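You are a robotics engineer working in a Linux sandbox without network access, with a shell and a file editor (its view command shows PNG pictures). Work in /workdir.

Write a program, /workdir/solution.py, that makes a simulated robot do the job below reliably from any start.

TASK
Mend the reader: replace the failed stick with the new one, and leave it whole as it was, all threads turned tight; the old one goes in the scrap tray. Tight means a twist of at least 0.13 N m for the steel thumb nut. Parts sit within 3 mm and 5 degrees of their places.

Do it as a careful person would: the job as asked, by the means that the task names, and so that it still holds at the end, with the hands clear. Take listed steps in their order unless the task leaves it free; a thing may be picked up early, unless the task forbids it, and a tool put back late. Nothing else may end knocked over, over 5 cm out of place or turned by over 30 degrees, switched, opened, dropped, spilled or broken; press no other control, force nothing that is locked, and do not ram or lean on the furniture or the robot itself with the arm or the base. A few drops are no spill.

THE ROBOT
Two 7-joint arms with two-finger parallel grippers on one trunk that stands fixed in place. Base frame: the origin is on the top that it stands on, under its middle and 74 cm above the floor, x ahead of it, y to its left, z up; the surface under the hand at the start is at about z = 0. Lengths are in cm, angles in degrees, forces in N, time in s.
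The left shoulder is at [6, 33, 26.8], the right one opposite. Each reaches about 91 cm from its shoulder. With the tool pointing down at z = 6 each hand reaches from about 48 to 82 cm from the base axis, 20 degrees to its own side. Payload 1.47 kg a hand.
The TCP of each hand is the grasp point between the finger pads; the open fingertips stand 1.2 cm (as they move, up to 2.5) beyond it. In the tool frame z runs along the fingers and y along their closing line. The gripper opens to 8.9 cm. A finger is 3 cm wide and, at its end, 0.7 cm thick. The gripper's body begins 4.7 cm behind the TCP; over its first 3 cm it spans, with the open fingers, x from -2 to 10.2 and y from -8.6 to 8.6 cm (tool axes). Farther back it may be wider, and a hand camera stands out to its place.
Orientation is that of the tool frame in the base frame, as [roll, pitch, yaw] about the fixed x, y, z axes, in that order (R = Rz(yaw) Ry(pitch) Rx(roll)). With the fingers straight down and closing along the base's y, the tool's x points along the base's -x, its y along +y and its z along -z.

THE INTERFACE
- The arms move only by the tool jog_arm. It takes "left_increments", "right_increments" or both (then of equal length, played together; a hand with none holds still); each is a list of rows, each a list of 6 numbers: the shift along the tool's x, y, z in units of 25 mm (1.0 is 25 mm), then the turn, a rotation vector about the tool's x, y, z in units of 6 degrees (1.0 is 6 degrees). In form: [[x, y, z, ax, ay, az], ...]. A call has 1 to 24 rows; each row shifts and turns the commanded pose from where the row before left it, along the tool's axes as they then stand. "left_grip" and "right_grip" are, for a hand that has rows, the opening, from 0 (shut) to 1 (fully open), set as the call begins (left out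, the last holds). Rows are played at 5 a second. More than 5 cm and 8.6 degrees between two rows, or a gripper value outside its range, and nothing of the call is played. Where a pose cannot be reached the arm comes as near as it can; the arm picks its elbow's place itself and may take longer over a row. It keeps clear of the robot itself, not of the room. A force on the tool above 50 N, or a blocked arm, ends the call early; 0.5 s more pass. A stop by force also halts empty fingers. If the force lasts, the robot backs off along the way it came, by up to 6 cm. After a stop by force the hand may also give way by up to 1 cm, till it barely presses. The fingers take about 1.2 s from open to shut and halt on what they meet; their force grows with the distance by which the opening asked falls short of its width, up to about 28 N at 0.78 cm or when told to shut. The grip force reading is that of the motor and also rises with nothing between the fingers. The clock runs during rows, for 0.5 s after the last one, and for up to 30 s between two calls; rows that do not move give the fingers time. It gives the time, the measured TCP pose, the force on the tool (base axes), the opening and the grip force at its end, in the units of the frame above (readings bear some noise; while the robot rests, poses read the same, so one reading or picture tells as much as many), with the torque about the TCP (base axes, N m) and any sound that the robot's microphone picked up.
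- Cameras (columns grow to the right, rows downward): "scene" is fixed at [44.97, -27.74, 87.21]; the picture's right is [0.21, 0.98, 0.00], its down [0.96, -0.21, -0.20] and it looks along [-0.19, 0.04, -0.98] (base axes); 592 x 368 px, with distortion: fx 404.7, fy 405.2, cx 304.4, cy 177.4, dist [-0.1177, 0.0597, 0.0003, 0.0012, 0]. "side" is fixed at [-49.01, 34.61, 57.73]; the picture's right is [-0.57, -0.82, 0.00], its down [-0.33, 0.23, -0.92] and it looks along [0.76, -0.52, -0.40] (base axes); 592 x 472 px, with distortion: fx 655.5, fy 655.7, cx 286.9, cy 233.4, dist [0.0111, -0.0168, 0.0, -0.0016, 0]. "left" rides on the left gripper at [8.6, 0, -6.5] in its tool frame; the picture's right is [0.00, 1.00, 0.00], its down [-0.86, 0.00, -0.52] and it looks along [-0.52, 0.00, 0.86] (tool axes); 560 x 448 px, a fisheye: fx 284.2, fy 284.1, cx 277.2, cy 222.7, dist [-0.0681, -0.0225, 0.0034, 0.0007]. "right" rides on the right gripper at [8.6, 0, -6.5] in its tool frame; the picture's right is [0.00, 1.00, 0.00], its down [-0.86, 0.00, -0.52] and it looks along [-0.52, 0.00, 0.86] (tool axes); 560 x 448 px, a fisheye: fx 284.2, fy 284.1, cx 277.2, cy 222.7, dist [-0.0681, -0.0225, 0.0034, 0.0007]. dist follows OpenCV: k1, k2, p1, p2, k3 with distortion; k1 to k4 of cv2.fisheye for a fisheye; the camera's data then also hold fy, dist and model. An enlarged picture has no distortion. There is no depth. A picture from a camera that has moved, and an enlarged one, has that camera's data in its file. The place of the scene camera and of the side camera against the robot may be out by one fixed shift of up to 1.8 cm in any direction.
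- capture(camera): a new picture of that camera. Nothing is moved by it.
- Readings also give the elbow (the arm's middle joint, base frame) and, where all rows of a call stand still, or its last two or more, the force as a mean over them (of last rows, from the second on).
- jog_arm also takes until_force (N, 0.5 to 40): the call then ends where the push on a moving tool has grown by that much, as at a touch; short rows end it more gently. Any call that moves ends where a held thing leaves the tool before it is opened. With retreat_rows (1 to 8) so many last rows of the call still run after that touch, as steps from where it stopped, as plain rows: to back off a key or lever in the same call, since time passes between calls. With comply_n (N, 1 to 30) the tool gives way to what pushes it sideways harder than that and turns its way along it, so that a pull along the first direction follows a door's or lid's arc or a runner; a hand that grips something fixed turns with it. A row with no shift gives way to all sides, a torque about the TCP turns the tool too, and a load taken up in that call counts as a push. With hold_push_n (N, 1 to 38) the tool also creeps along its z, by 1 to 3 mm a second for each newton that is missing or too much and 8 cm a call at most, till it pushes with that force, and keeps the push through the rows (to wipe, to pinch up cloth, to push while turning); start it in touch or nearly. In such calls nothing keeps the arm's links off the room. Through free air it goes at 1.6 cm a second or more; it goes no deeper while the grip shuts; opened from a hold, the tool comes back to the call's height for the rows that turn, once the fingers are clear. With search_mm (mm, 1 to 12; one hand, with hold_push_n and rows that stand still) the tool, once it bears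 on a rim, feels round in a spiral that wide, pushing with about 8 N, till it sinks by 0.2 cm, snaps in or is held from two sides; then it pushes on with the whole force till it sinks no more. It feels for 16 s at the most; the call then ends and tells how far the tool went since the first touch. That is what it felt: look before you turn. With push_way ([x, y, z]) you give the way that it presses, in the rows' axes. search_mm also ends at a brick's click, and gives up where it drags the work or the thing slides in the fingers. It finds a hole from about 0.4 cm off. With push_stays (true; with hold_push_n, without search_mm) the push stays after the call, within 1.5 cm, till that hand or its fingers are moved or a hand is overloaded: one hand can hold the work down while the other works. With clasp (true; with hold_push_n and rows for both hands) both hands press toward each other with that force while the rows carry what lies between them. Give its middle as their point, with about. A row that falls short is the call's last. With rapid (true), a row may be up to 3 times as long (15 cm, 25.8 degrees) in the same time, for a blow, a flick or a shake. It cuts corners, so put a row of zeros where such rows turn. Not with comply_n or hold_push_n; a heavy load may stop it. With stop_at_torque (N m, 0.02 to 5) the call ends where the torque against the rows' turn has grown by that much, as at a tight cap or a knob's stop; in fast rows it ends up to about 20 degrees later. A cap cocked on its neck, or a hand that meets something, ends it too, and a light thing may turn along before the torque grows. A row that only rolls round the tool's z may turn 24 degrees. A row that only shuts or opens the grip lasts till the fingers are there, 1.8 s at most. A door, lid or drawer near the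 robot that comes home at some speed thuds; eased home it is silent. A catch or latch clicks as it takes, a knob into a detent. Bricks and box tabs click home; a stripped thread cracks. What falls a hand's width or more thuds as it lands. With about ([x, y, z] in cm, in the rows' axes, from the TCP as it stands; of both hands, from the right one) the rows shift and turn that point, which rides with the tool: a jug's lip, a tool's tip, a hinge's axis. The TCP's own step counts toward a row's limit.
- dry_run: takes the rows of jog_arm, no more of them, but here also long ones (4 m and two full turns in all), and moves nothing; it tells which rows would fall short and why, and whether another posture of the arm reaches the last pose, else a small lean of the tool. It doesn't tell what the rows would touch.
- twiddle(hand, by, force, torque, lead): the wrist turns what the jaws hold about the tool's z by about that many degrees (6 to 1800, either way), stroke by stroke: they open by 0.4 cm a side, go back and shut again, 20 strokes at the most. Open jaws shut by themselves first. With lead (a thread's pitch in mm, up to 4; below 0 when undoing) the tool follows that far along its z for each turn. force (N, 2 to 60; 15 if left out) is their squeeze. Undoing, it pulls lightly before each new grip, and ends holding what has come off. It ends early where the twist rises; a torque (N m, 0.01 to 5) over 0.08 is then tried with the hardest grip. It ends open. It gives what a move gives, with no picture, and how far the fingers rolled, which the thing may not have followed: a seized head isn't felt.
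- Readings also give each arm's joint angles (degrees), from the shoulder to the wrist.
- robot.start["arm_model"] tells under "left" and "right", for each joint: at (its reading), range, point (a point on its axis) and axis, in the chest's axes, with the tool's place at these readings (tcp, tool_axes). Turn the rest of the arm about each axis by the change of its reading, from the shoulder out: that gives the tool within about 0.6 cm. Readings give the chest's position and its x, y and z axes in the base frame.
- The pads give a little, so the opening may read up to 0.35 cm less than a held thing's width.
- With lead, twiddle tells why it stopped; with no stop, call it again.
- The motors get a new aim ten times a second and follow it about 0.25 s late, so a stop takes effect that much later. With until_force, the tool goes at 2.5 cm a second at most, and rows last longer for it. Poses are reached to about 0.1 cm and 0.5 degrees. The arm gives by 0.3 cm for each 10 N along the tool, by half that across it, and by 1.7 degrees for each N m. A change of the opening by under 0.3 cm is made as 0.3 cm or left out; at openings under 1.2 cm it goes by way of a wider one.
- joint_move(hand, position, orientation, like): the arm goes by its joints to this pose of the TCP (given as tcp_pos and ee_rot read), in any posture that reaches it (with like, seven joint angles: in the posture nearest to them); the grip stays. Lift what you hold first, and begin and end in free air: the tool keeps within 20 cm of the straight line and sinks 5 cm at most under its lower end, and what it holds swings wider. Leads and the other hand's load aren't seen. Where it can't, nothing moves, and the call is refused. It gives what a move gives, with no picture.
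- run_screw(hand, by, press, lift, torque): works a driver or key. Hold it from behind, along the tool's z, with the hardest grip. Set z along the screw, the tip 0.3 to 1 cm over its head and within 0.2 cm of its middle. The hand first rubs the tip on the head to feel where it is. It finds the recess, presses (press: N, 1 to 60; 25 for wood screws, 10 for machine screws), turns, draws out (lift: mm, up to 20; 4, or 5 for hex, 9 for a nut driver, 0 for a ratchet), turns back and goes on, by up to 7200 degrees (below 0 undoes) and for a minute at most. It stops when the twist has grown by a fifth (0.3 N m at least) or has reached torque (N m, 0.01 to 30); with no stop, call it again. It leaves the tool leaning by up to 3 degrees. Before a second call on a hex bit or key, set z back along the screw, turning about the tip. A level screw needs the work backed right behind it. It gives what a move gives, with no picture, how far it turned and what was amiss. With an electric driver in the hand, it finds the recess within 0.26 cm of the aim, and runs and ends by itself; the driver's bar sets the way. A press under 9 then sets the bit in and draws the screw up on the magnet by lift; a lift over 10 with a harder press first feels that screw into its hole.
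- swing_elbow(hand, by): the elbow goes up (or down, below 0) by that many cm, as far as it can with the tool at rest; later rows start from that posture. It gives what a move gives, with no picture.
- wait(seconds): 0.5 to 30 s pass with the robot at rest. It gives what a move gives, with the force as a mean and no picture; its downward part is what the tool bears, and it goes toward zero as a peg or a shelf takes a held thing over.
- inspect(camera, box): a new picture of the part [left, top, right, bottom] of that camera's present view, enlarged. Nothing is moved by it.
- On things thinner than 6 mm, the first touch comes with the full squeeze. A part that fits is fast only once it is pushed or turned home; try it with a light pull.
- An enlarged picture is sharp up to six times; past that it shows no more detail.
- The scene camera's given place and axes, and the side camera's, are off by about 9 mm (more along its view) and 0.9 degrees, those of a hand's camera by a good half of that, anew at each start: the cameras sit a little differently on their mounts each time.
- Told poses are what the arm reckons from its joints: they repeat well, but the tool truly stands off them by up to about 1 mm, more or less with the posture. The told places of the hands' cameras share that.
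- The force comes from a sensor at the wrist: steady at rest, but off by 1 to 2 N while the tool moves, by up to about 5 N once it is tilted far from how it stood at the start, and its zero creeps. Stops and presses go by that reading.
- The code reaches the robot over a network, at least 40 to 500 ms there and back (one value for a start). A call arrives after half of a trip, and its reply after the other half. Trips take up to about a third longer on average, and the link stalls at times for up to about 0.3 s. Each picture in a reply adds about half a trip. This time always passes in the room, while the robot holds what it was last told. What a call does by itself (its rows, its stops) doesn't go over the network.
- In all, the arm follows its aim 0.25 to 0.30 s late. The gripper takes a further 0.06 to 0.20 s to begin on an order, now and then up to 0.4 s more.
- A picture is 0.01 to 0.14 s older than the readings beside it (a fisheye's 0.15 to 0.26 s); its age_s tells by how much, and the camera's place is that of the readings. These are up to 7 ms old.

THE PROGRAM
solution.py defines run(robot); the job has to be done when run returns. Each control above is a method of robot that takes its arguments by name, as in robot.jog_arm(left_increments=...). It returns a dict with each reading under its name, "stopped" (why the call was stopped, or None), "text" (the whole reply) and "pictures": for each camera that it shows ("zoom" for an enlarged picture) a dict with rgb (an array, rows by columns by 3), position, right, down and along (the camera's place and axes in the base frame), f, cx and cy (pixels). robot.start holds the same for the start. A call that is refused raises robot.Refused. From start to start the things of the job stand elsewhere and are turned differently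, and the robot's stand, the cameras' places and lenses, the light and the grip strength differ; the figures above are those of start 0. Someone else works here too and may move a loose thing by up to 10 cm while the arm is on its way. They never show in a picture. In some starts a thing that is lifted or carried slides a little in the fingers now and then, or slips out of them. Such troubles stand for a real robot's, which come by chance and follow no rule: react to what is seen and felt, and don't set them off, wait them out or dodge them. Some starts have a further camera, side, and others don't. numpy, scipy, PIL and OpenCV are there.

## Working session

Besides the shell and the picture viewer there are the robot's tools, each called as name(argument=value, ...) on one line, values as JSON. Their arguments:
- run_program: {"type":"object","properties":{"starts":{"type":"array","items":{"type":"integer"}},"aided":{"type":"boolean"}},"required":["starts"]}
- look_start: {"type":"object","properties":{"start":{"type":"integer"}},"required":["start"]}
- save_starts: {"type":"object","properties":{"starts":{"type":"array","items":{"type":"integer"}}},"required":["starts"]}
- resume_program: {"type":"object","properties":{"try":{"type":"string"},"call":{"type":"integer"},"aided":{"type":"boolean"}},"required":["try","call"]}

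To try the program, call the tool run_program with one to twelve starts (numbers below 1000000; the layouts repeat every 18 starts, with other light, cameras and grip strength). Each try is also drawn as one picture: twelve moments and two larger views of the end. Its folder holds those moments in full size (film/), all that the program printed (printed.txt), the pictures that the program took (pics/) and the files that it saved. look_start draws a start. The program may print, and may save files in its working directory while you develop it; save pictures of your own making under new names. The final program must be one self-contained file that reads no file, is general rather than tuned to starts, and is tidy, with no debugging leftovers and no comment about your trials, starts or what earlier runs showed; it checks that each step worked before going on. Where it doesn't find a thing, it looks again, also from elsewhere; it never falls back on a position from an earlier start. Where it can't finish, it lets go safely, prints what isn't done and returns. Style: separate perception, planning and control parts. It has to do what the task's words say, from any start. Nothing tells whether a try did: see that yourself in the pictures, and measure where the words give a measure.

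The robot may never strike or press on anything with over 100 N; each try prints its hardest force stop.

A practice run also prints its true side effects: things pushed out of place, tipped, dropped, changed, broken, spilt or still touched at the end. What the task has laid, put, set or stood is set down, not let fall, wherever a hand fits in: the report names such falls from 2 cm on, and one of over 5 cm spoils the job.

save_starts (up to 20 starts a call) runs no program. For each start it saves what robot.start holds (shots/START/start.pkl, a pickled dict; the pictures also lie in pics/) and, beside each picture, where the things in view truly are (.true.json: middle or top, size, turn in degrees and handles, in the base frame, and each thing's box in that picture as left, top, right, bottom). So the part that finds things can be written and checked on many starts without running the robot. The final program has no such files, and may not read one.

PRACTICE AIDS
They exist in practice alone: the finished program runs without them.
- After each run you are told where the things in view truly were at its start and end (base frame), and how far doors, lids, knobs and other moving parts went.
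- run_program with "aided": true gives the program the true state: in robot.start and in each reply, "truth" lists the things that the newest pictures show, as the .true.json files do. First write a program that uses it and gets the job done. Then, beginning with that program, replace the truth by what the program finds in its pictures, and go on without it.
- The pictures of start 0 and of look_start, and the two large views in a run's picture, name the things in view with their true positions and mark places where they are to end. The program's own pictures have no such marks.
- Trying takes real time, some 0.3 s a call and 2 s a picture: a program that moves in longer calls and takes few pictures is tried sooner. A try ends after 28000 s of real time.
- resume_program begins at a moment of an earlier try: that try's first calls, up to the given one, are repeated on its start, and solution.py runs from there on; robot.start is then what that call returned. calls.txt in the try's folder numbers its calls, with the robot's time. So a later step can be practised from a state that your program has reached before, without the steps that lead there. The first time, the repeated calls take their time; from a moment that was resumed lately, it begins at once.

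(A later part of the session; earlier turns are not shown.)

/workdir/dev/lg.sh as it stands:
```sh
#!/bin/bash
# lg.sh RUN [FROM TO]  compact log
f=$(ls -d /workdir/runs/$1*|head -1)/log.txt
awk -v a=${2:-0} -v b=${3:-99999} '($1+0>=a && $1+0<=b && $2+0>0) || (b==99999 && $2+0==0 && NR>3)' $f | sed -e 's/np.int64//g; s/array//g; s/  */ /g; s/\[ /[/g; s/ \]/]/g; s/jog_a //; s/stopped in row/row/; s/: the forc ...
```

```bash
cd /workdir && grep -n "STOP" runs/039_start123/log.txt | grep -v "as much as was asked" | cut -c1-330 | head -20; echo; dev/lg.sh 039_start123 592 660 | grep -v -E 'FALLEN .* 1 |SEARCH' | cut -c1-210
```

```text
965: 614 1316.7   joint l 1 [0. 0. 0. 0. 0. 0.] -> [14.93, -14.15, 34.06] [-179.9, 0.0, -104.6] F [-0.7, -1.2, -0.4] T [0.17, -0.11, 0.0] w 3.43 q [ 70   0  10  98   0  82 -25] HEARD thud STOP stopped (left hand): the held thing left the tool; the commanded pose is now the measured one
1036: 648 1393.3   jog_a l 24 [ -1.8   17.34 -20.53  -2.52  -0.01 -10.38] -> [9.22, -22.38, 25.29] [-177.7, 13.7, 36.0] F [-3.1, 0.6, -0.6] T [0.13, 0.05, -0.26] w 4.4 q [ 71  12  12 100  12  64 113]  STOP stopped in row 22 (right hand): the arm was blocked; the commanded pose is now the measured one
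1041: 650 1396.7   jog_a l 19 [  7.71  13.43  14.17  -4.77  -0.49 -10.29] -> [9.35, -22.38, 24.89] [-177.8, 14.3, 34.9] F [-0.9, 3.7, 0.2] T [0.2, 0.04, -0.34] w 4.35 q [ 70  12  12 100  12  63 112]  STOP stopped in row 4 (right hand): the arm was blocked; the commanded pose is now the measured one
1046: 652 1399.8   jog_a l 19 [  7.7   13.3   13.73  -4.99   0.09 -11.36] -> [9.36, -22.34, 24.79] [-177.3, 14.4, 35.0] F [-2.0, 1.1, -1.3] T [0.21, -0.05, -0.23] w 4.35 q [ 70  13  12 100  13  64 112]  STOP stopped in row 4 (right hand): the arm was blocked; the commanded pose is now the measured one
1288: 770 1729.3   jog_a l 24 [ -8.49 -19.3    8.99  17.91   0.8  -57.14] -> [41.45, -28.76, 6.81] [179.7, -17.8, -73.4] F [-1.2, -1.4, -0.4] T [0.16, -0.16, 0.07] w 3.59 q [ 67  47 -10  81  20  36 -27]  STOP stopped in row 24 (left hand): the held thing left the tool; the commanded pose is now the measured one
1406: 851 1931.4   jog_a r 16 [-13.18 -11.82  17.97   0.03  -0.03  -0.  ] -> [71.77, -29.27, 22.0] [-178.8, 1.7, -134.5] F [-3.9, -0.8, 3.8] T [0.03, -0.04, 0.0] w 0.0 q [ -6  39  14  65  -9  75 142]  STOP stopped in row 16 (right hand): the force on the tool passed its limit at 62 N (the readings are from after th
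1411: 852 1935.4   jog_a r 23 [  0.19   0.22   5.99  -2.53   0.76 -89.5 ] -> [71.08, -29.7, 21.25] [-179.6, -0.7, -78.7] F [-1.2, -0.2, 3.4] T [0.06, -0.12, 0.02] w 0.11 q [-10  40  21  66 -15  77  89]  STOP stopped in row 15 (right hand): the force on the tool passed its limit at 289 N (the readings are from after t
1416: 853 1938.8   jog_a r 24 [   0.34   -0.43    2.27    0.36   -1.13 -123.69] -> [70.79, -30.77, 24.01] [-177.3, -2.2, -33.5] F [-0.4, 0.0, -1.1] T [0.0, -0.04, -0.01] w 0.16 q [-16  36  28  69 -16  75  44]  STOP stopped in row 12 (right hand): the force on the tool passed its limit at 63 N (the readings are from after th
1764:1089 2395.7   jog_a r 23 [ 4.08  4.87 21.71  0.   -0.   90.2 ] -> [71.53, -34.49, 25.09] [176.5, -3.8, 41.6] F [-3.4, -0.9, -4.6] T [0.01, -0.23, -0.03] w 2.51 q [  4  34  -8  68   5  73 -45]  STOP stopped in row 14 (right hand): the force on the tool passed its limit at 68 N (the readings are from after th
1769:1090 2398.3   jog_a r 24 [ 1.56  0.26  5.66 -1.57 -5.73 80.18] -> [71.32, -33.21, 25.61] [173.7, -6.1, 31.7] F [-0.8, -0.2, -0.3] T [0.04, -0.03, -0.01] w 2.51 q [  8  30 -10  74   3  68 -33]  STOP stopped in row 8 (right hand): the force on the tool passed its limit at 55 N (the readings are from after the
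2206:1359 3024.9   jog_a r 15 [ -9.19  -3.76  25.99  -0.16  -0.18 -45.  ] -> [74.28, -36.98, 23.39] [-178.6, 0.1, -138.0] F [-4.7, 0.1, 1.5] T [0.04, -0.27, -0.11] w 6.29 q [ 16  59 -55  40  44  94 121]  STOP stopped in row 13 (right hand): the force on the tool passed its limit at 82 N (the readings are from after th
2211:1360 3027.3   jog_a r 23 [ -1.01  -0.29   7.39  -1.48  -1.04 -92.99] -> [73.91, -38.15, 23.38] [-175.8, 2.2, -126.3] F [-10.0, 0.3, 4.4] T [0.12, -0.63, -0.19] w 6.64 q [ 22  53 -56  55  42  84 105]  STOP stopped in row 7 (right hand): the force on the tool passed its limit at 81 N (the readings are from after the
2216:1361 3030.6   jog_a r 14 [-11.87  16.76   7.01  -4.03   2.52   8.61] -> [69.52, -21.66, 17.41] [-178.9, 0.0, -133.5] F [-3.6, -1.6, -2.9] T [0.17, -0.49, -0.03] w 7.4 q [ 45  52 -59  72  42  78 123]  STOP stopped in row 12 (right hand): the force on the tool passed its limit at 280 N (the readings are from after t
2288:1414 3182.3   jog_a r 17 [  5.81  -0.71  23.84   0.1    0.04 -45.1 ] -> [69.08, -53.48, 19.41] [-179.9, 0.1, 0.1] F [-3.1, 0.2, 0.6] T [0.05, -0.14, -0.04] w 6.45 q [ -9  43 -15  61  11  77 -23]  STOP stopped in row 17 (right hand): the force on the tool passed its limit at 50 N (the readings are from after th

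 592 1269.9 l 5 [-0.01 -0.02 -4.5 0 0 0] -> [28.48, -31.94, 9.73] [179.9, 0.3, -133.4] F [-0.6, -1.7, -0.1] T [0.24, -0.1, 0.0] w 0.0 
 592 1269.9 PRESS_PLUG True
 592 1269.9 ===== 15 put the heat sink on
 592 1269.9 CHOOSE_VISIT ('left', (0))
 593 1272.2 l 1 [0 0 0 0 0 0] grip=6.0 -> [28.49, -31.94, 9.74] [179.9, 0.3, -133.4] F [-0.6, -1.7, -0.1] T [0.23, -0.1, 0.0] w 6.05 
 593 1272.2 ROUTE ('left', ([16.05, -18.94, 7.08]), 'top 9.7 cost 0.1')
 593 1272.2 APPROACH (([79., 0., -0., 98., 0., 81., 6.]), '0.1')
 594 1276.0 l 14 [-8.25 14.64 2.71 -0.17 0.27 -60.23] -> [16.02, -18.89, 7.04] [-179.6, 0.1, -73.3] F [-0.8, -1.6, -0.2] T [0.22, -0.12, 0.0] w 6.05 q [62 24 18 114 -11 44 14] 
 594 1276.0 TRAVEL True
 595 1276.0 RATE heat sink left 0.99 [16.05 -18.94 0] yaw -73.2 moved [0 0 0 0 0 -0.04] ERR [-0.05 -0.04 -0.05] yaw -0.2 tilt 0
 595 1276.0 LOCATE True
 596 1278.7 l 6 [0.02 0 2.07 -0.13 0.01 0] force=6 -> [16.1, -18.91, 4.95] [-179.6, 0.1, -73.3] F [-0.8, -1.6, 0.0] T [0.22, -0.13, 0.01] w 6.05 
 597 1280.9 l 7 [0.01 0.02 2.39 -0.12 0.03 -0.03] force=5 -> [16.05, -18.91, 2.65] [179.9, 0.1, -73.3] F [-0.7, -1.6, 0.2] T [0.21, -0.11, 0.0] w 6.05 
 597 1280.9 COME_DOWN True
 598 1282.7 l 1 [0 0 0 0 0 0] grip=3.4 -> [16.07, -18.91, 2.56] [179.9, 0.1, -73.3] F [-0.7, -1.3, 0.3] T [0.36, -0.1, 0.0] w 4.4 
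 598 1282.7 CLOSE_ON True
 599 1285.5 l 10 [-0.01 -0.02 -2.16 -0.05 -0.05 0.04] force=9 -> [16.07, -18.92, 4.75] [179.9, 0.1, -73.3] F [-0.8, -1.6, -1.4] T [0.21, -0.13, 0.0] w 4.4 
 599 1285.5 ROUTE ('left', ([20.48, -30.2 , 9.05]), 'top 15.1 cost 14.2')
 599 1285.5 APPROACH (([75., 0., -1., 98., 0., 81., 121.]), '2.3')
 599 1285.5 ROUTE ('left', ([15.14, -14.11, 34.]), 'top 34.0 cost 0.0')
 600 1291.5 l 24 [-4.9 -0.46 -29.24 0.1 0.1 0] -> [15.15, -14.1, 34.07] [179.9, 0.1, -73.3] F [-0.9, -1.5, -1.2] T [0.21, -0.14, 0.0] w 4.4 q [57 0 22 98 0 82 6] 
 601 1294.8 joint l 1 [0 0 0 0 0 0] -> [19.24, -13.11, 34.03] [-179.9, -0.1, 46.5] F [-0.9, -1.6, -1.5] T [0.21, -0.14, 0.0] w 4.4 q [53 0 21 98 0 82 121] 
 601 1294.8 ROUTE ('left', ([20.48, -30.2 , 9.05]), 'top 34.0 cost 14.3')
 602 1300.6 l 24 [-11.55 12.65 24.95 -0.01 -0.18 -0.05] -> [20.58, -30.24, 9.26] [180.0, 0.4, 46.9] F [0.5, -2.9, 1.4] T [0.11, 0.03, 0.15] w 4.4 q [64 44 18 78 -14 60 132] 
 603 1301.6 l 1 [0 0 0 0 0 0] -> [20.57, -30.23, 9.21] [-180.0, 0.3, 47.2] F [0.8, -3.7, 1.3] T [0.09, 0.06, 0.2] w 4.4 
 603 1301.6 TRAVEL True
 604 1301.6 RATE reader left 0.86 [25.6 -34.95 -0.02] yaw -133.4 moved [-0.05 -0.02 -0.02 -0.07 0.02 -0.06] ERR [0 -0.05 -0.07] yaw -0.4 tilt 0
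 604 1301.6 LOCATE True
 605 1301.6 REFIT heat sink on left False rating 0.51 moved [-0.36 0 -0.08 0 -1.13 0] ERR [-0.28 -0.39 0.22] yaw 0.2 tilt 18
 606 1301.6 REFIT heat sink on left True rating 0.92 moved [-0.16 0.02 -0.23 -0.01 18.08 0.23] ERR [0.04 -0.03 0.03] yaw 0.4 tilt 18
 607 1304.9 l 8 [-1.41 6.92 2.12 0.02 18.37 0.63] -> [22.74, -32.82, 8.95] [179.9, -9.5, 46.3] F [-1.0, -1.5, -1.7] T [0.19, -0.13, 0.01] w 4.4 q [72 59 13 50 -19 78 131] 
 607 1304.9 FAIL in thread_on the left arm falls short
 607 1304.9 FAIL in slide_on the left arm falls short
 607 1304.9 FAIL in move_part the left arm falls short
 607 1304.9 PRINT Trouble: the left arm falls short; trying another way.
 607 1304.9 ROUTE ('left', ([13.84, -15.91, 5.7]), 'top 15.7 cost 6.5')
 607 1304.9 APPROACH (([83., 0., -2., 98., 0., 81., -98.]), '2.1')
 608 1306.4 l 24 [-4.26 -6.57 -7.85 -24.07 4.35 116.21] -> [22.75, -32.84, 8.99] [179.9, -9.4, 46.4] F [-0.9, -1.6, -1.6] T [0.22, -0.14, 0.01] w 4.4 q [72 59 13 50 -19 78 131] 
 609 1307.4 l 24 [-7.17 6.63 8.42 -29.17 4.03 102.1] -> [22.75, -32.84, 8.99] [179.9, -9.4, 46.4] F [-0.9, -1.5, -1.5] T [0.19, -0.13, 0.01] w 4.4 q [72 59 13 50 -19 78 131] 
 609 1307.4 ROUTE ('left', ([13.84, -15.91, 5.7]), 'top 15.7 cost 6.8')
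 609 1307.4 APPROACH (([83., 0., -2., 98., 0., 81., -98.]), '2.1')
 609 1307.4 ROUTE ('left', ([17.83, -13.51, 34.]), 'top 34.0 cost 7.9')
 610 1308.7 l 24 [13.42 -16.86 -23.91 0.1 -9.4 -0.01] -> [22.75, -32.84, 8.99] [179.9, -9.4, 46.4] F [-0.9, -1.5, -1.6] T [0.2, -0.13, 0.01] w 4.4 q [72 59 13 50 -19 78 131] 
 611 1310.2 l 3 [0 0 0 0 0 0] -> [22.75, -32.84, 8.99] [179.9, -9.4, 46.4] F [-0.8, -1.6, -1.5] T [0.22, -0.12, 0.01] w 4.4 
 612 1310.2 REFUSED joint_move it found no way there; nothing moved
 612 1310.2 APPROACH (([78., 0., -3., 98., 0., 81., 122.]), '0.0')
 613 1312.8 joint l 1 [0 0 0 0 0 0] -> [17.83, -13.45, 33.91] [179.8, -0.2, 46.2] F [-0.9, -1.3, -1.5] T [0.18, -0.15, 0.0] w 4.4 q [73 0 3 98 0 81 122] 
 614 1316.7 joint l 1 [0 0 0 0 0 0] -> [14.93, -14.15, 34.06] [-179.9, 0.0, -104.6] F [-0.7, -1.2, -0.4] T [0.17, -0.11, 0.0] w 3.43 q [70 0 10 98 0 82 -25] HEARD thud STOP stopped (left hand): the held thing l
 615 1318.1 wait ([-0.8, -1.4, -0.6], [0.18, -0.11, 0.0]) ([-0.6, -0.3, 0.0], [0.04, -0.09, 0.0]) 
 616 1319.8 l 1 [0 0 0 0 0 0] grip=6.0 -> [14.91, -14.15, 34.05] [-179.9, 0.0, -104.6] F [-0.7, -1.5, -0.5] T [0.19, -0.11, 0.01] w 6.05 
 616 1319.8 FAIL in travel the heat sink slipped out of the fingers
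 616 1319.8 FAIL in move_part the heat sink slipped out of the fingers
 616 1319.8 PRINT Trouble: the heat sink slipped out of the fingers; looking for it.
 616 1319.8 CHOOSE_VISIT ('left', (6))
 616 1319.8 ROUTE ('left', ([14.97, -14.03, 16.]), 'top 34.0 cost 0.1')
 616 1319.8 APPROACH (([83., 0., -4., 98., 0., 81., -11.]), '0.1')
 617 1323.0 l 11 [-0.12 -0.01 18.06 -0.1 -0.01 -14.6] -> [14.99, -13.98, 15.96] [-179.8, 0.0, -90.3] F [-0.7, -1.6, -0.4] T [0.21, -0.1, -0.01] w 6.05 q [69 6 11 121 -2 52 -10] 
 617 1323.0 TRAVEL True
 622 1323.0 CHOOSE_VISIT ('left', (0))
 622 1323.0 ROUTE ('left', ([14.03, -13.62, 12.]), 'top 16.0 cost 0.0')
 622 1323.0 APPROACH (([79., -1., 1., 100., 0., 81., 60]), '0.0')
 623 1337.5 l 17 [-0.8 0.58 3.99 -0.06 -0.12 -69.79] -> [14.02, -13.58, 12.0] [180.0, 0.0, -20.7] F [-0.8, -1.5, -0.5] T [0.2, -0.12, 0.0] w 6.05 q [72 9 8 125 -2 46 61] 
 623 1337.5 TRAVEL True
 624 1337.5 FALLEN heat sink 2 0.92 [14.03 -13.61 -0.04] yaw 74.5 lean 0.2 ERR [0.03 -0.01 -0.09] yaw 0.5 tilt 0
 624 1337.5 FALLEN heat sink 2 0.00 [15.29 -8.32 -0.96] yaw 75.0 lean 12.0 ERR [1.46 5.34 -1.03] yaw 1.0 tilt 0
 624 1337.5 FIND_FALLEN heat sink cpu 10.2
 624 1337.5 CHOOSE_VISIT ('left', (0)) cpu 1.9
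 625 1343.2 l 1 [0 0 0 0 0 0] grip=6.0 -> [14.03, -13.58, 12.0] [180.0, 0.0, -20.7] F [-0.9, -1.4, -0.4] T [0.17, -0.13, 0.0] w 6.05 
 625 1343.2 ROUTE ('left', ([14.03, -13.61, 7.09]), 'top 12.0 cost 0.0')
 625 1343.2 APPROACH (([83., -1., -3., 100., -0., 81., 155.]), '0.0')
 626 1348.8 l 23 [-0.02 0.01 4.91 0 0 -94.98] -> [14.01, -13.57, 7.11] [-179.7, 0.0, 74.6] F [-0.6, -1.3, -0.3] T [0.16, -0.1, 0.0] w 6.05 
 626 1348.8 TRAVEL True
 627 1348.8 RATE heat sink left 0.99 [14.03 -13.57 0] yaw 74.4 moved [0.04 0.01 0 0 0 -0.12] ERR [0.03 0.03 -0.05] yaw 0.4 tilt 0
 627 1348.8 LOCATE True
 628 1351.4 l 6 [0.03 0 2.1 -0.09 0 0.16] force=6 -> [14.05, -13.55, 5.02] [-179.6, 0.0, 74.6] F [-0.9, -1.5, -0.4] T [0.2, -0.14, 0.0] w 6.05 
 629 1353.9 l 8 [-0.01 0 2.41 -0.12 0 0.07] force=5 -> [14.04, -13.54, 2.66] [180.0, 0.0, 74.1] F [-0.8, -1.3, 0.0] T [0.17, -0.12, 0.01] w 6.05 
 629 1353.9 COME_DOWN True
 630 1355.5 l 1 [0 0 0 0 0 0] grip=3.4 -> [14.05, -13.55, 2.68] [-180.0, 0.0, 74.2] F [-0.8, -1.3, -0.2] T [0.15, -0.13, 0.01] w 4.35 
 630 1355.5 CLOSE_ON True
 631 1358.4 l 10 [0.01 0.01 -2.25 0 0 0.05] force=9 -> [14.06, -13.53, 4.94] [179.9, 0.0, 74.1] F [-0.8, -1.3, -1.7] T [0.17, -0.12, 0.0] w 4.35 
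 631 1358.4 ROUTE ('left', ([1.13, -14.43, 5.68]), 'top 6.1 cost 1.3')
 631 1358.4 APPROACH (([44., -1., 52., 99., 0., 81., 127.]), '0.2')
 632 1362.3 l 14 [-8.06 -10.04 -0.79 0.03 -0.04 42.58] -> [1.06, -14.38, 5.65] [179.9, 0.1, 31.8] F [-0.6, -1.4, -1.6] T [0.19, -0.09, 0.01] w 4.35 q [89 17 7 127 -4 36 130] 
 632 1362.3 TRAVEL True
 633 1362.3 REFIT heat sink on left True rating 0.90 moved [-0.01 0.01 0.06 0 0.68 0.1] ERR [-0.07 0 0.08] yaw -0.1 tilt 0
 634 1364.1 l 2 [-0.01 0.03 0.02 0.03 0.71 0.16] -> [1.09, -14.43, 5.6] [179.7, -0.7, 31.3] F [-0.6, -1.6, -1.6] T [0.21, -0.1, 0.01] w 4.35 
 635 1366.6 l 8 [-0.03 0.01 2.51 0.09 -0.01 -0.06] force=5 -> [1.18, -14.41, 3.16] [179.8, -0.7, 31.3] F [-0.8, -1.4, -1.5] T [0.18, -0.12, 0.0] w 4.35 
 636 1369.0 l 11 [-0.03 0 0.91 0.06 -0.01 -0.06] force=3.5 -> [1.14, -14.44, 2.76] [179.9, -0.6, 31.7] F [-1.0, -1.4, -1.1] T [0.14, -0.06, -0.02] w 4.35 STOP row 8 (left hand) touch
 637 1370.4 wait ([-0.6, -1.2, -1.4], [0.14, -0.08, 0.0]) ([-0.5, -0.3, 0.1], [0.04, -0.07, -0.01]) 
 637 1370.4 SET_DOWN True
 638 1371.9 l 1 [0 0 0 0 0 0] grip=6.0 -> [1.15, -14.47, 2.77] [179.9, -0.6, 31.8] F [-0.6, -1.3, -0.5] T [0.17, -0.11, 0.0] w 5.99 
 639 1373.5 l 4 [0.05 0.01 -4.5 0 0 0] -> [1.18, -14.38, 7.23] [179.9, -0.6, 31.8] F [-0.7, -1.3, -0.6] T [0.18, -0.12, 0.0] w 5.99 
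 640 1373.5 REFIT heat sink on None True rating 0.97 moved [0 -0.04 -0.01 0 0.01 0.32] ERR [0.02 0.02 -0.06] yaw -0.1 tilt 0
 640 1373.5 CONFIRM True
 640 1373.5 MOVE_PART True cpu 2.6
 640 1373.5 CHOOSE_VISIT ('left', (2))
 641 1375.6 l 1 [0 0 0 0 0 0] grip=6.0 -> [1.17, -14.38, 7.21] [179.9, -0.6, 31.8] F [-0.8, -1.4, -0.6] T [0.19, -0.13, 0.0] w 5.99 
 641 1375.6 ROUTE ('left', ([1.61, -14.18, 7.38]), 'top 7.4 cost 1.5')
 641 1375.6 APPROACH (([59., -1., 35., 100., 1., 81., 127.]), '0.6')
 642 1378.2 l 8 [0.49 0.04 -0.18 0.08 -14.61 -0.16] -> [1.59, -14.23, 7.4] [-179.9, 14.0, 31.8] F [-0.6, -1.3, -0.8] T [0.15, -0.07, -0.03] w 5.99 
 642 1378.2 TRAVEL True
 643 1378.2 RATE heat sink left 0.92 [1.11 -14.48 0] yaw 31.8 moved [-0.01 0.01 0 0 0 -0.09] ERR [0.01 0.02 -0.05] yaw -0.2 tilt 0
 643 1378.2 LOCATE True
 644 1380.8 l 6 [0.51 -0.02 2.04 -0.01 0 0.06] force=6 -> [1.59, -14.17, 5.29] [-179.9, 14.0, 31.8] F [-0.6, -1.3, -0.6] T [0.16, -0.07, -0.02] w 5.99 
 645 1383.3 l 8 [0.58 0 2.33 -0.03 0 -0.01] force=5 -> [1.62, -14.16, 2.9] [-179.9, 14.0, 31.8] F [-0.6, -1.3, -0.4] T [0.16, -0.08, -0.02] w 5.99 
 645 1383.3 COME_DOWN True
 646 1385.2 l 1 [0 0 0 0 0 0] grip=3.4 -> [1.62, -14.15, 2.92] [-180.0, 14.0, 31.8] F [-0.6, -0.3, 1.2] T [0.36, -0.21, 0.02] w 4.35 
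 646 1385.2 CLOSE_ON True
 647 1388.0 l 10 [-0.52 -0.01 -2.16 -0.02 0 0.01] force=9 -> [1.59, -14.14, 5.09] [-179.9, 13.9, 31.8] F [-0.8, -1.5, -1.8] T [0.2, -0.11, -0.04] w 4.35 
 647 1388.0 ROUTE ('left', ([20.94, -29.7 , 9.42]), 'top 25.4 cost 0.8')
 647 1388.0 APPROACH (([70., 0., 4., 98., -0., 81., 120]), '0.1')
 648 1393.3 l 24 [-1.8 17.34 -20.53 -2.52 -0.01 -10.38] -> [9.22, -22.38, 25.29] [-177.7, 13.7, 36.0] F [-3.1, 0.6, -0.6] T [0.13, 0.05, -0.26] w 4.4 q [71 12 12 100 12 64 113] STOP row 22 (right hand): the arm
 649 1394.8 wait ([-3.5, 1.3, -0.4], [0.15, 0.06, -0.35]) ([-0.5, -0.1, 0.1], [0.02, -0.06, 0.0]) 
 649 1394.8 TRAVEL BLOCKED
 649 1394.8 ROUTE ('left', ([20.94, -29.7 , 9.42]), 'top 25.3 cost 10.1')
 649 1394.8 APPROACH (([69., 0., 4., 98., -0., 81., 120]), '10.1')
 650 1396.7 l 19 [7.71 13.43 14.17 -4.77 -0.49 -10.29] -> [9.35, -22.38, 24.89] [-177.8, 14.3, 34.9] F [-0.9, 3.7, 0.2] T [0.2, 0.04, -0.34] w 4.35 q [70 12 12 100 12 63 112] STOP row 4 (right hand): the arm wa
 651 1398.1 wait ([-1.8, 3.9, 0.2], [0.21, -0.03, -0.37]) ([-0.5, -0.2, 0.2], [0.03, -0.06, 0.01]) 
 651 1398.1 TRAVEL BLOCKED
 651 1398.1 ROUTE ('left', ([20.94, -29.7 , 9.42]), 'top 24.9 cost 20.1')
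 651 1398.1 APPROACH (([69., 0., 5., 98., -0., 81., 120]), '20.1')
 652 1399.8 l 19 [7.7 13.3 13.73 -4.99 0.09 -11.36] -> [9.36, -22.34, 24.79] [-177.3, 14.4, 35.0] F [-2.0, 1.1, -1.3] T [0.21, -0.05, -0.23] w 4.35 q [70 13 12 100 13 64 112] STOP row 4 (right hand): the arm wa
 653 1401.3 wait ([-1.9, 1.3, -1.2], [0.2, -0.05, -0.24]) ([-0.5, -0.1, 0.1], [0.02, -0.06, 0.01]) 
 653 1401.3 TRAVEL BLOCKED
 653 1401.3 FAIL in move_part the left hand doesn't reach there
 653 1401.3 PRINT Trouble: the left hand doesn't reach there; trying another way.
 653 1401.3 ROUTE ('left', ([15.93, -18.36, 5.92]), 'top 25.5 cost 21.1')
 653 1401.3 APPROACH (([35., 0., 44., 98., -0., 81., -174.]), '1.2')
 653 1401.3 ROUTE ('left', ([8.91, -14.9 , 34.]), 'top 34.0 cost 0.0')
 654 1405.4 l 13 [2.56 -6.61 -9.47 -2.69 14.4 -0.34] -> [8.91, -14.87, 34.0] [179.7, 0.3, 35.5] F [-0.9, -1.2, -1.8] T [0.15, -0.14, 0.0] w 4.35 q [72 0 14 99 0 81 122] 
 655 1412.2 joint l 1 [0 0 0 0 0 0] -> [15.1, -14.09, 33.96] [-179.9, -0.2, 106.7] F [-0.7, -1.3, -1.7] T [0.16, -0.11, 0.01] w 4.35 q [62 0 17 98 0 82 -174] 
 655 1412.2 ROUTE ('left', ([15.93, -18.36, 5.92]), 'top 34.0 cost 1.9')
 656 1417.9 l 24 [-0.73 -0.41 28.25 -0.02 -14.06 0.04] -> [15.97, -18.3, 5.84] [-179.9, 14.0, 106.7] F [-0.6, -1.2, -1.7] T [0.14, -0.09, 0.03] w 4.35 q [64 19 14 129 -17 19 -161] 
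 656 1417.9 TRAVEL True
 657 1417.9 REFIT heat sink on left True rating 0.92 moved [-0.31 0 -0.23 0 2.84 -0.12] ERR [0.02 -0.04 -0.06] yaw 0.6 tilt 3
 658 1419.7 l 2 [0.14 -0.02 -0.02 -0.05 2.84 -0.08] -> [15.95, -18.23, 5.91] [179.8, 11.4, 106.6] F [-0.7, -1.2, -1.6] T [0.15, -0.11, 0.04] w 4.35 
 659 1422.0 l 7 [0.44 -0.02 2.15 0.05 0.07 -0.03] force=5 -> [15.98, -18.22, 3.7] [179.8, 11.4, 106.6] F [-0.6, -1.3, -1.7] T [0.16, -0.1, 0.03] w 4.35 
 660 1424.1 l 11 [0.19 -0.03 0.88 0.05 0.07 -0.03] force=3.5 -> [15.96, -18.23, 3.21] [179.8, 11.4, 106.6] F [-0.9, -1.2, -1.1] T [0.11, -0.15, 0.03] w 4.35 STOP row 7 (left hand) touch
```

```bash
cd /workdir && dev/lg.sh 039_start123 731 800 | grep -v -E 'APPROACH|COME_DOWN|CLOSE_ON|LOCATE True|TRAVEL True' | cut -c1-200 | head -100; grep -c . runs/039_start123/log.txt
```

```text
 731 1605.2 REFIT heat sink on reader True rating 0.99 moved [-0.08 -0.06 0 0.02 -0.03 0.14] ERR [-0.02 -0.03 -0.11] yaw -0.3 tilt 0
 731 1605.2 CONFIRM True
 731 1605.2 MOVE_PART True cpu 1.6
 731 1605.2 ===== 16 put the hood on
 731 1605.2 CHOOSE_VISIT ('left', (4))
 732 1608.4 l 1 [0 0 0 0 0 0] grip=6.2 -> [25.54, -34.97, 9.21] [180.0, -0.1, -133.5] F [-0.9, -1.3, -0.6] T [0.17, -0.14, -0.01] w 6.29 
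 732 1608.4 ROUTE ('left', ([41.41, -28.8 , 8.25]), 'top 9.2 cost 0.0')
 733 1612.2 l 14 [-10.3 -13.07 -0.24 9.4 17.94 -58.87] -> [41.47, -28.78, 8.28] [180.0, -18.2, -73.6] F [-0.9, -1.2, -0.6] T [0.11, -0.15, 0.07] w 6.32 q [56 45 4 82 3 36 -17] 
 734 1612.2 RATE hood left 0.98 [41.64 -29.46 0] yaw 106.3 moved [0.01 -0.04 0 0 0 -0.06] ERR [0.04 -0.06 0] yaw 0.3 tilt 0
 735 1615.0 l 6 [-0.66 -0.02 2.01 -0.02 -0.1 0.07] force=6 -> [41.41, -28.83, 6.16] [180.0, -18.2, -73.6] F [-0.9, -1.3, -0.6] T [0.14, -0.13, 0.06] w 6.29 
 736 1617.4 l 8 [-0.76 -0.01 2.28 -0.01 -0.06 0.03] force=5 -> [41.43, -28.86, 3.76] [179.9, -17.8, -73.6] F [-0.9, -1.3, -0.5] T [0.14, -0.14, 0.06] w 6.29 
 737 1619.0 l 1 [0 0 0 0 0 0] grip=3.8 -> [41.44, -28.87, 3.79] [-180.0, -17.8, -73.6] F [-1.0, -1.1, 0.7] T [0.15, -0.16, 0.05] w 4.81 
 738 1621.9 l 10 [0.73 0.01 -2.11 0.04 -0.1 -0.05] force=9 -> [41.44, -28.87, 5.94] [-180.0, -17.8, -73.6] F [-1.0, -1.1, -1.2] T [0.11, -0.16, 0.06] w 4.81 
 738 1621.9 ROUTE ('left', ([20.94, -29.67, 10.29]), 'top 10.3 cost 9.3')
 738 1621.9 ROUTE ('left', ([29.86, -8.64, 34.]), 'top 34.0 cost 0.0')
 739 1627.9 l 24 [-14.61 5.1 -29.97 0 -16.81 0] -> [30.55, -9.81, 33.14] [179.9, -1.1, -73.5] F [-1.0, -1.3, -1.0] T [0.16, -0.15, -0.01] w 4.81 q [54 2 6 98 0 79 -13] 
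 740 1629.5 l 4 [-1.25 0.3 -0.85 0 -0.99 0] -> [29.87, -8.7, 33.94] [179.8, -0.1, -73.5] F [-0.8, -1.1, -0.8] T [0.15, -0.14, 0.0] w 4.81 
 741 1631.5 joint l 1 [0 0 0 0 0 0] -> [19.58, -12.96, 34.02] [-179.8, 0.0, -133.2] F [-1.5, -1.3, -0.5] T [0.16, -0.19, 0.0] w 4.81 q [59 0 14 99 0 81 -60] 
 741 1631.5 ROUTE ('left', ([20.94, -29.67, 10.29]), 'top 42.0 cost 13.8')
 742 1637.9 l 24 [7.22 -12.47 5.7 -0.35 17.75 0.05] -> [20.98, -29.66, 30.34] [179.5, -17.9, -133.3] F [-0.9, -1.5, -0.9] T [0.16, -0.13, -0.01] w 4.81 q [64 28 11 71 11 73 -63] 
 743 1639.0 l 10 [-5.8 -0.09 18.12 0 0 0] -> [20.98, -29.67, 30.37] [179.5, -17.9, -133.3] F [-1.2, -1.0, -1.0] T [0.1, -0.15, 0.0] w 4.81 q [64 28 11 71 11 73 -63] 
 743 1639.0 ROUTE ('left', ([20.94, -29.67, 10.29]), 'top 42.0 cost 10.8')
 743 1639.0 ROUTE ('left', ([17.16, -13.68, 34.]), 'top 34.0 cost 0.0')
 744 1643.6 l 17 [-8.24 13.78 -5.01 0.5 -17.9 -0.08] -> [17.08, -13.68, 33.94] [180.0, 0.0, -133.0] F [-0.8, -1.1, -1.0] T [0.15, -0.13, 0.0] w 4.81 q [65 0 12 98 0 81 -56] 
 745 1644.9 joint l 1 [0 0 0 0 0 0] -> [19.65, -12.97, 34.02] [180.0, 0.0, -133.4] F [-1.0, -1.2, -1.0] T [0.15, -0.16, 0.0] w 4.81 q [63 0 10 98 0 82 -60] 
 745 1644.9 ROUTE ('left', ([20.94, -29.67, 10.29]), 'top 42.0 cost 13.9')
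 746 1650.7 l 24 [7.21 -12.46 5.68 -0.26 17.75 0.02] -> [20.93, -29.71, 30.54] [179.8, -17.5, -133.4] F [-0.9, -1.5, -0.9] T [0.18, -0.13, -0.01] w 4.81 q [58 29 19 71 6 73 -60] 
 747 1651.7 l 10 [-5.8 -0.09 18.12 0 0 0] -> [20.94, -29.71, 30.51] [179.7, -17.5, -133.3] F [-0.8, -1.3, -0.8] T [0.16, -0.1, 0.0] w 4.75 q [58 29 19 71 6 73 -60] 
 747 1651.7 ROUTE ('left', ([20.94, -29.67, 10.29]), 'top 42.0 cost 10.5')
 747 1651.7 ROUTE ('left', ([17.12, -13.68, 34.]), 'top 34.0 cost 0.0')
 748 1656.3 l 17 [-8.31 13.79 -4.87 0.3 -17.5 -0.05] -> [17.12, -13.63, 34.01] [-179.9, -0.3, -133.2] F [-0.9, -1.3, -0.9] T [0.18, -0.14, 0.0] w 4.75 q [57 0 20 99 0 81 -57] 
 749 1657.6 joint l 1 [0 0 0 0 0 0] -> [19.73, -12.99, 33.95] [-179.9, -0.3, -133.2] F [-1.2, -1.0, -0.7] T [0.13, -0.19, 0.0] w 4.75 q [55 0 18 99 0 81 -60] 
 749 1657.6 ROUTE ('left', ([20.94, -29.67, 10.29]), 'top 42.0 cost 13.8')
 750 1663.8 l 24 [7.26 -12.42 5.71 -0.32 17.66 0.07] -> [20.92, -29.66, 30.57] [179.7, -17.3, -133.2] F [-1.1, -1.2, -0.9] T [0.13, -0.14, 0.0] w 4.64 q [61 28 15 71 8 73 -61] 
 751 1664.8 l 10 [-5.8 -0.09 18.12 0 0 0] -> [20.9, -29.67, 30.5] [179.6, -17.3, -133.2] F [-1.0, -1.1, -0.9] T [0.12, -0.13, 0.0] w 4.64 q [61 28 15 71 8 74 -61] 
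 751 1664.8 TRAVEL BLOCKED cpu 1.2
 751 1664.8 ROUTE ('left', ([20.94, -29.67, 10.29]), 'top 42.0 cost 11.4')
 752 1669.0 l 24 [-6.27 -0.1 19.21 0.08 0.45 0.13] -> [20.97, -29.64, 30.21] [180.0, -18.1, -133.6] F [-1.0, -1.0, -0.7] T [0.11, -0.12, 0.0] w 4.64 q [58 28 18 72 8 72 -62] 
 753 1670.1 l 1 [0 0 0 0 0 0] -> [20.97, -29.64, 30.16] [179.9, -18.0, -133.5] F [-0.9, -1.1, -0.7] T [0.13, -0.13, -0.01] w 4.64 
 753 1670.1 ROUTE ('left', ([20.94, -29.67, 10.29]), 'top 30.2 cost 16.5')
 753 1670.1 ROUTE ('left', ([17.16, -13.68, 34.]), 'top 34.0 cost 0.1')
 754 1677.8 l 17 [-8.15 13.76 -5.23 0.05 -18.07 -0.08] -> [17.14, -13.93, 33.9] [179.9, -0.2, -133.4] F [-1.0, -1.1, -0.6] T [0.14, -0.16, 0.0] w 4.59 q [113 1 -37 98 1 81 -57] 
 755 1679.7 joint l 1 [0 0 0 0 0 0] -> [19.67, -12.94, 34.0] [179.9, -0.2, -133.4] F [-1.0, -1.2, -0.8] T [0.16, -0.15, 0.0] w 4.59 q [111 0 -38 98 0 81 -60] 
 755 1679.7 ROUTE ('left', ([20.94, -29.67, 10.29]), 'top 34.0 cost 19.3')
 756 1683.5 l 24 [4.93 -12.5 24.41 -0.23 17.69 0.04] -> [20.86, -28.14, 27.91] [179.8, -16.0, -133.5] F [-1.1, -1.0, -0.7] T [0.12, -0.15, 0.02] w 4.59 q [96 28 -34 78 32 74 -75] 
 756 1683.5 ROUTE ('left', ([20.94, -29.67, 10.29]), 'top 27.9 cost 13.2')
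 756 1683.5 ROUTE ('left', ([17.33, -13.63, 34.]), 'top 34.0 cost 0.1')
 757 1688.0 l 17 [-7.06 12.56 -7.19 0.2 -16. -0.03] -> [17.31, -13.6, 34.02] [180.0, -0.2, -133.3] F [-0.8, -1.3, -0.6] T [0.18, -0.13, 0.0] w 4.59 q [110 0 -34 98 0 81 -57] 
 758 1690.0 joint l 1 [0 0 0 0 0 0] -> [19.64, -12.97, 33.97] [180.0, -0.2, -133.3] F [-0.9, -1.2, -0.8] T [0.15, -0.14, 0.01] w 4.59 q [108 0 -35 98 0 81 -60] 
 758 1690.0 ROUTE ('left', ([20.94, -29.67, 10.29]), 'top 42.0 cost 14.3')
 759 1696.2 l 24 [7.23 -12.45 5.69 -0.28 17.69 0.05] -> [20.99, -29.69, 30.56] [179.9, -17.6, -133.4] F [-1.0, -1.2, -0.7] T [0.15, -0.15, 0.0] w 4.59 q [66 28 7 71 13 74 -64] 
 760 1697.3 l 10 [-5.8 -0.09 18.12 0 0 0] -> [20.97, -29.69, 30.53] [179.9, -17.6, -133.4] F [-1.0, -1.3, -0.6] T [0.17, -0.14, 0.0] w 4.59 q [66 28 7 71 13 74 -64] 
 760 1697.3 TRAVEL BLOCKED cpu 1.0
 760 1697.3 ROUTE ('left', ([20.94, -29.67, 10.29]), 'top 30.5 cost 20.0')
 761 1699.0 l 23 [-6.14 -0.03 19.28 -0.16 0.15 -0.06] -> [20.97, -29.69, 30.53] [179.9, -17.6, -133.4] F [-1.1, -1.5, -0.8] T [0.19, -0.15, -0.01] w 4.59 q [66 28 7 71 13 74 -64] 
 761 1699.0 ROUTE ('left', ([20.94, -29.67, 10.29]), 'top 30.5 cost 20.0')
 761 1699.0 ROUTE ('left', ([17.15, -13.68, 34.]), 'top 34.0 cost 0.0')
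 762 1703.5 l 17 [-8.28 13.78 -4.88 0.1 -17.6 -0.02] -> [17.13, -13.61, 34.0] [179.7, 0.2, -133.3] F [-0.9, -1.4, -0.6] T [0.19, -0.14, 0.0] w 4.59 q [69 0 8 98 0 82 -57] 
 763 1704.6 joint l 1 [0 0 0 0 0 0] -> [19.65, -13.01, 34.01] [179.9, 0.0, -133.3] F [-1.2, -1.5, -0.7] T [0.16, -0.19, -0.01] w 4.59 q [67 0 7 98 0 82 -60] 
 763 1704.6 ROUTE ('left', ([20.94, -29.67, 10.29]), 'top 34.0 cost 20.0')
 764 1709.5 l 24 [7.03 -12.46 23.06 -0.25 17.75 0.07] -> [20.93, -29.11, 18.0] [179.7, -17.1, -133.4] F [-1.1, -1.4, -0.9] T [0.17, -0.14, -0.01] w 4.59 q [66 29 7 88 14 55 -68] 
 765 1710.6 l 2 [-0.54 -0.01 1.7 0 0 0] -> [20.94, -29.09, 18.01] [179.7, -17.0, -133.3] F [-0.9, -1.5, -0.7] T [0.19, -0.12, -0.02] w 4.59 
 765 1710.6 ROUTE ('left', ([20.94, -29.67, 10.29]), 'top 18.0 cost 20.0')
 765 1710.6 ROUTE ('left', ([17.23, -13.66, 34.]), 'top 34.0 cost 0.0')
 766 1716.3 l 23 [-6.06 13.33 -17.05 0.3 -17. -0.04] -> [17.32, -13.59, 33.89] [180.0, -0.2, -133.5] F [-1.0, -1.3, -0.6] T [0.18, -0.15, 0.0] w 4.59 q [68 0 8 99 0 81 -57] 
 767 1717.4 joint l 1 [0 0 0 0 0 0] -> [19.64, -12.98, 34.0] [180.0, -0.2, -133.5] F [-1.1, -1.3, -0.6] T [0.17, -0.17, 0.0] w 4.59 q [67 0 7 98 0 81 -60] 
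 767 1717.4 ROUTE ('left', ([20.94, -29.67, 10.29]), 'top 34.0 cost 20.0')
 768 1722.4 l 24 [6.98 -12.47 23.09 -0.25 17.69 0] -> [21.02, -29.18, 17.92] [180.0, -17.1, -133.3] F [-1.2, -1.4, -0.4] T [0.17, -0.17, 0.0] w 4.59 q [68 29 5 88 15 55 -69] 
 769 1723.5 l 2 [-0.54 -0.01 1.69 0 0 0] -> [21.01, -29.19, 17.89] [180.0, -17.0, -133.3] F [-1.1, -1.4, -0.3] T [0.19, -0.16, -0.01] w 4.59 
 769 1723.5 TRAVEL BLOCKED cpu 1.0
 769 1723.5 FAIL in move_part the left hand doesn't reach there
 769 1723.5 PRINT Trouble: the left hand doesn't reach there; trying another way.
 769 1723.5 ROUTE ('left', ([41.41, -28.82, 6.79]), 'top 17.9 cost 0.1')
 770 1729.3 l 24 [-8.49 -19.3 8.99 17.91 0.8 -57.14] -> [41.45, -28.76, 6.81] [179.7, -17.8, -73.4] F [-1.2, -1.4, -0.4] T [0.16, -0.16, 0.07] w 3.59 q [67 47 -10 81 20 36 -27] STOP row 24 (left hand)
 771 1730.7 wait ([-1.1, -1.4, -0.3], [0.16, -0.17, 0.07]) ([-0.4, -0.5, 0.1], [0.08, -0.04, -0.01]) 
 772 1732.2 l 1 [0 0 0 0 0 0] grip=6.2 -> [41.44, -28.77, 6.79] [179.6, -17.7, -73.4] F [-1.0, -1.4, -0.3] T [0.17, -0.16, 0.06] w 6.21 
 772 1732.2 FAIL in travel the hood slipped out of the fingers
 772 1732.2 FAIL in move_part the hood slipped out of the fingers
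 772 1732.2 PRINT Trouble: the hood slipped out of the fingers; looking for it.
 773 1734.2 l 6 [1.89 0.05 -5.9 -0.07 -0.07 0] -> [41.4, -28.74, 12.99] [179.7, -17.8, -73.4] F [-1.2, -1.5, -0.2] T [0.19, -0.19, 0.08] w 6.21 q [67 42 -11 79 17 43 -24] 
 773 1734.2 CHOOSE_VISIT ('right', (1))
 773 1734.2 ROUTE ('left', ([-39.03, 59.01, 34.]), 'top 34.0 cost 8.3')
 773 1734.2 ROUTE ('left', ([29.87, -8.63, 34.]), 'top 34.0 cost 0.0')
 774 1738.8 l 17 [-18.43 5.4 -24.33 0.37 -17.73 -0.05] -> [29.88, -8.67, 34.05] [180.0, -0.3, -73.6] F [-1.2, -1.7, -0.3] T [0.23, -0.19, 0.01] w 6.21 q [73 0 -13 98 0 81 -14] 
 775 1738.8 REFUSED joint_move it found no way there; nothing moved
 776 1740.5 joint l 1 [0 0 0 0 0 0] -> [29.85, -8.62, 34.03] [180.0, -0.3, -73.6] F [-1.2, -1.9, -0.3] T [0.26, -0.19, 0.0] w 6.21 q [73 0 -13 99 0 81 -14] 
 777 1746.1 joint l 1 [0 0 0 0 0 0] -> [-35.53, 57.04, 33.98] [-179.9, 0.2, 149.7] F [-1.1, -1.2, -0.3] T [0.16, -0.19, -0.01] w 6.21 q [-138 0 -12 98 0 82 0] 
 777 1746.1 ROUTE ('left', ([-39.03, 59.01, 34.]), 'top 34.0 cost 0.0')
 778 1748.4 l 7 [4.01 -0.03 -0.02 -0.03 0.06 -0.09] -> [-39.02, 58.98, 33.98] [-179.9, 0.0, 150.2] F [-1.2, -1.4, -0.4] T [0.19, -0.18, -0.01] w 6.21 
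 778 1748.4 ROUTE ('right', ([41.59, -29.37, 16.]), 'top 34.0 cost 8.1')
 778 1748.4 ROUTE ('right', ([-35.56, -57.01, 34.]), 'top 34.0 cost 0.0')
 779 1750.9 r 7 [-4.01 -0.02 0 0.03 -0.03 -0.07] -> [-35.55, -57.04, 33.97] [179.9, -0.1, -149.9] F [-0.5, -0.5, 0.1] T [0.08, -0.05, -0.01] w 0.0 
 780 1754.8 joint r 1 [0 0 0 0 0 0] -> [41.53, -29.31, 34.0] [-180.0, 0.0, 44.8] F [-0.4, -0.5, -0.1] T [0.08, -0.04, -0.02] w 0.0 q [5 -24 1 122 0 82 -39] 
 780 1754.8 ROUTE ('right', ([41.59, -29.37, 16.]), 'top 34.0 cost 0.0')
 781 1757.9 r 11 [0 0.02 18. 0 0 -0.06] -> [41.53, -29.38, 15.98] [180.0, 0.0, 44.7] F [-0.5, -0.4, -0.1] T [0.06, -0.06, -0.01] w 0.0 q [5 -16 1 146 0 51 -39] 
 782 1757.9 SEARCH_FALLEN hood [41.59 -29.37] 4 [([39.6, -28.4, 1.2], 180)]
 786 1757.9 CHOOSE_VISIT ('right', (1))
 786 1757.9 ROUTE ('right', ([47.59, -29.37, 16.]), 'top 16.0 cost 0.0')
 787 1770.2 r 7 [4.28 4.24 -0.01 0 0 -0.09] -> [47.6, -29.34, 15.98] [179.9, -0.1, 45.3] F [-0.6, -0.4, -0.1] T [0.07, -0.07, -0.03] w 0.0 q [4 -5 0 134 0 50 -40] 
 788 1770.2 SEARCH_FALLEN hood [47.59 -29.37] 4 [([39.6, -28.4, 1.2], 180)]
2340
```

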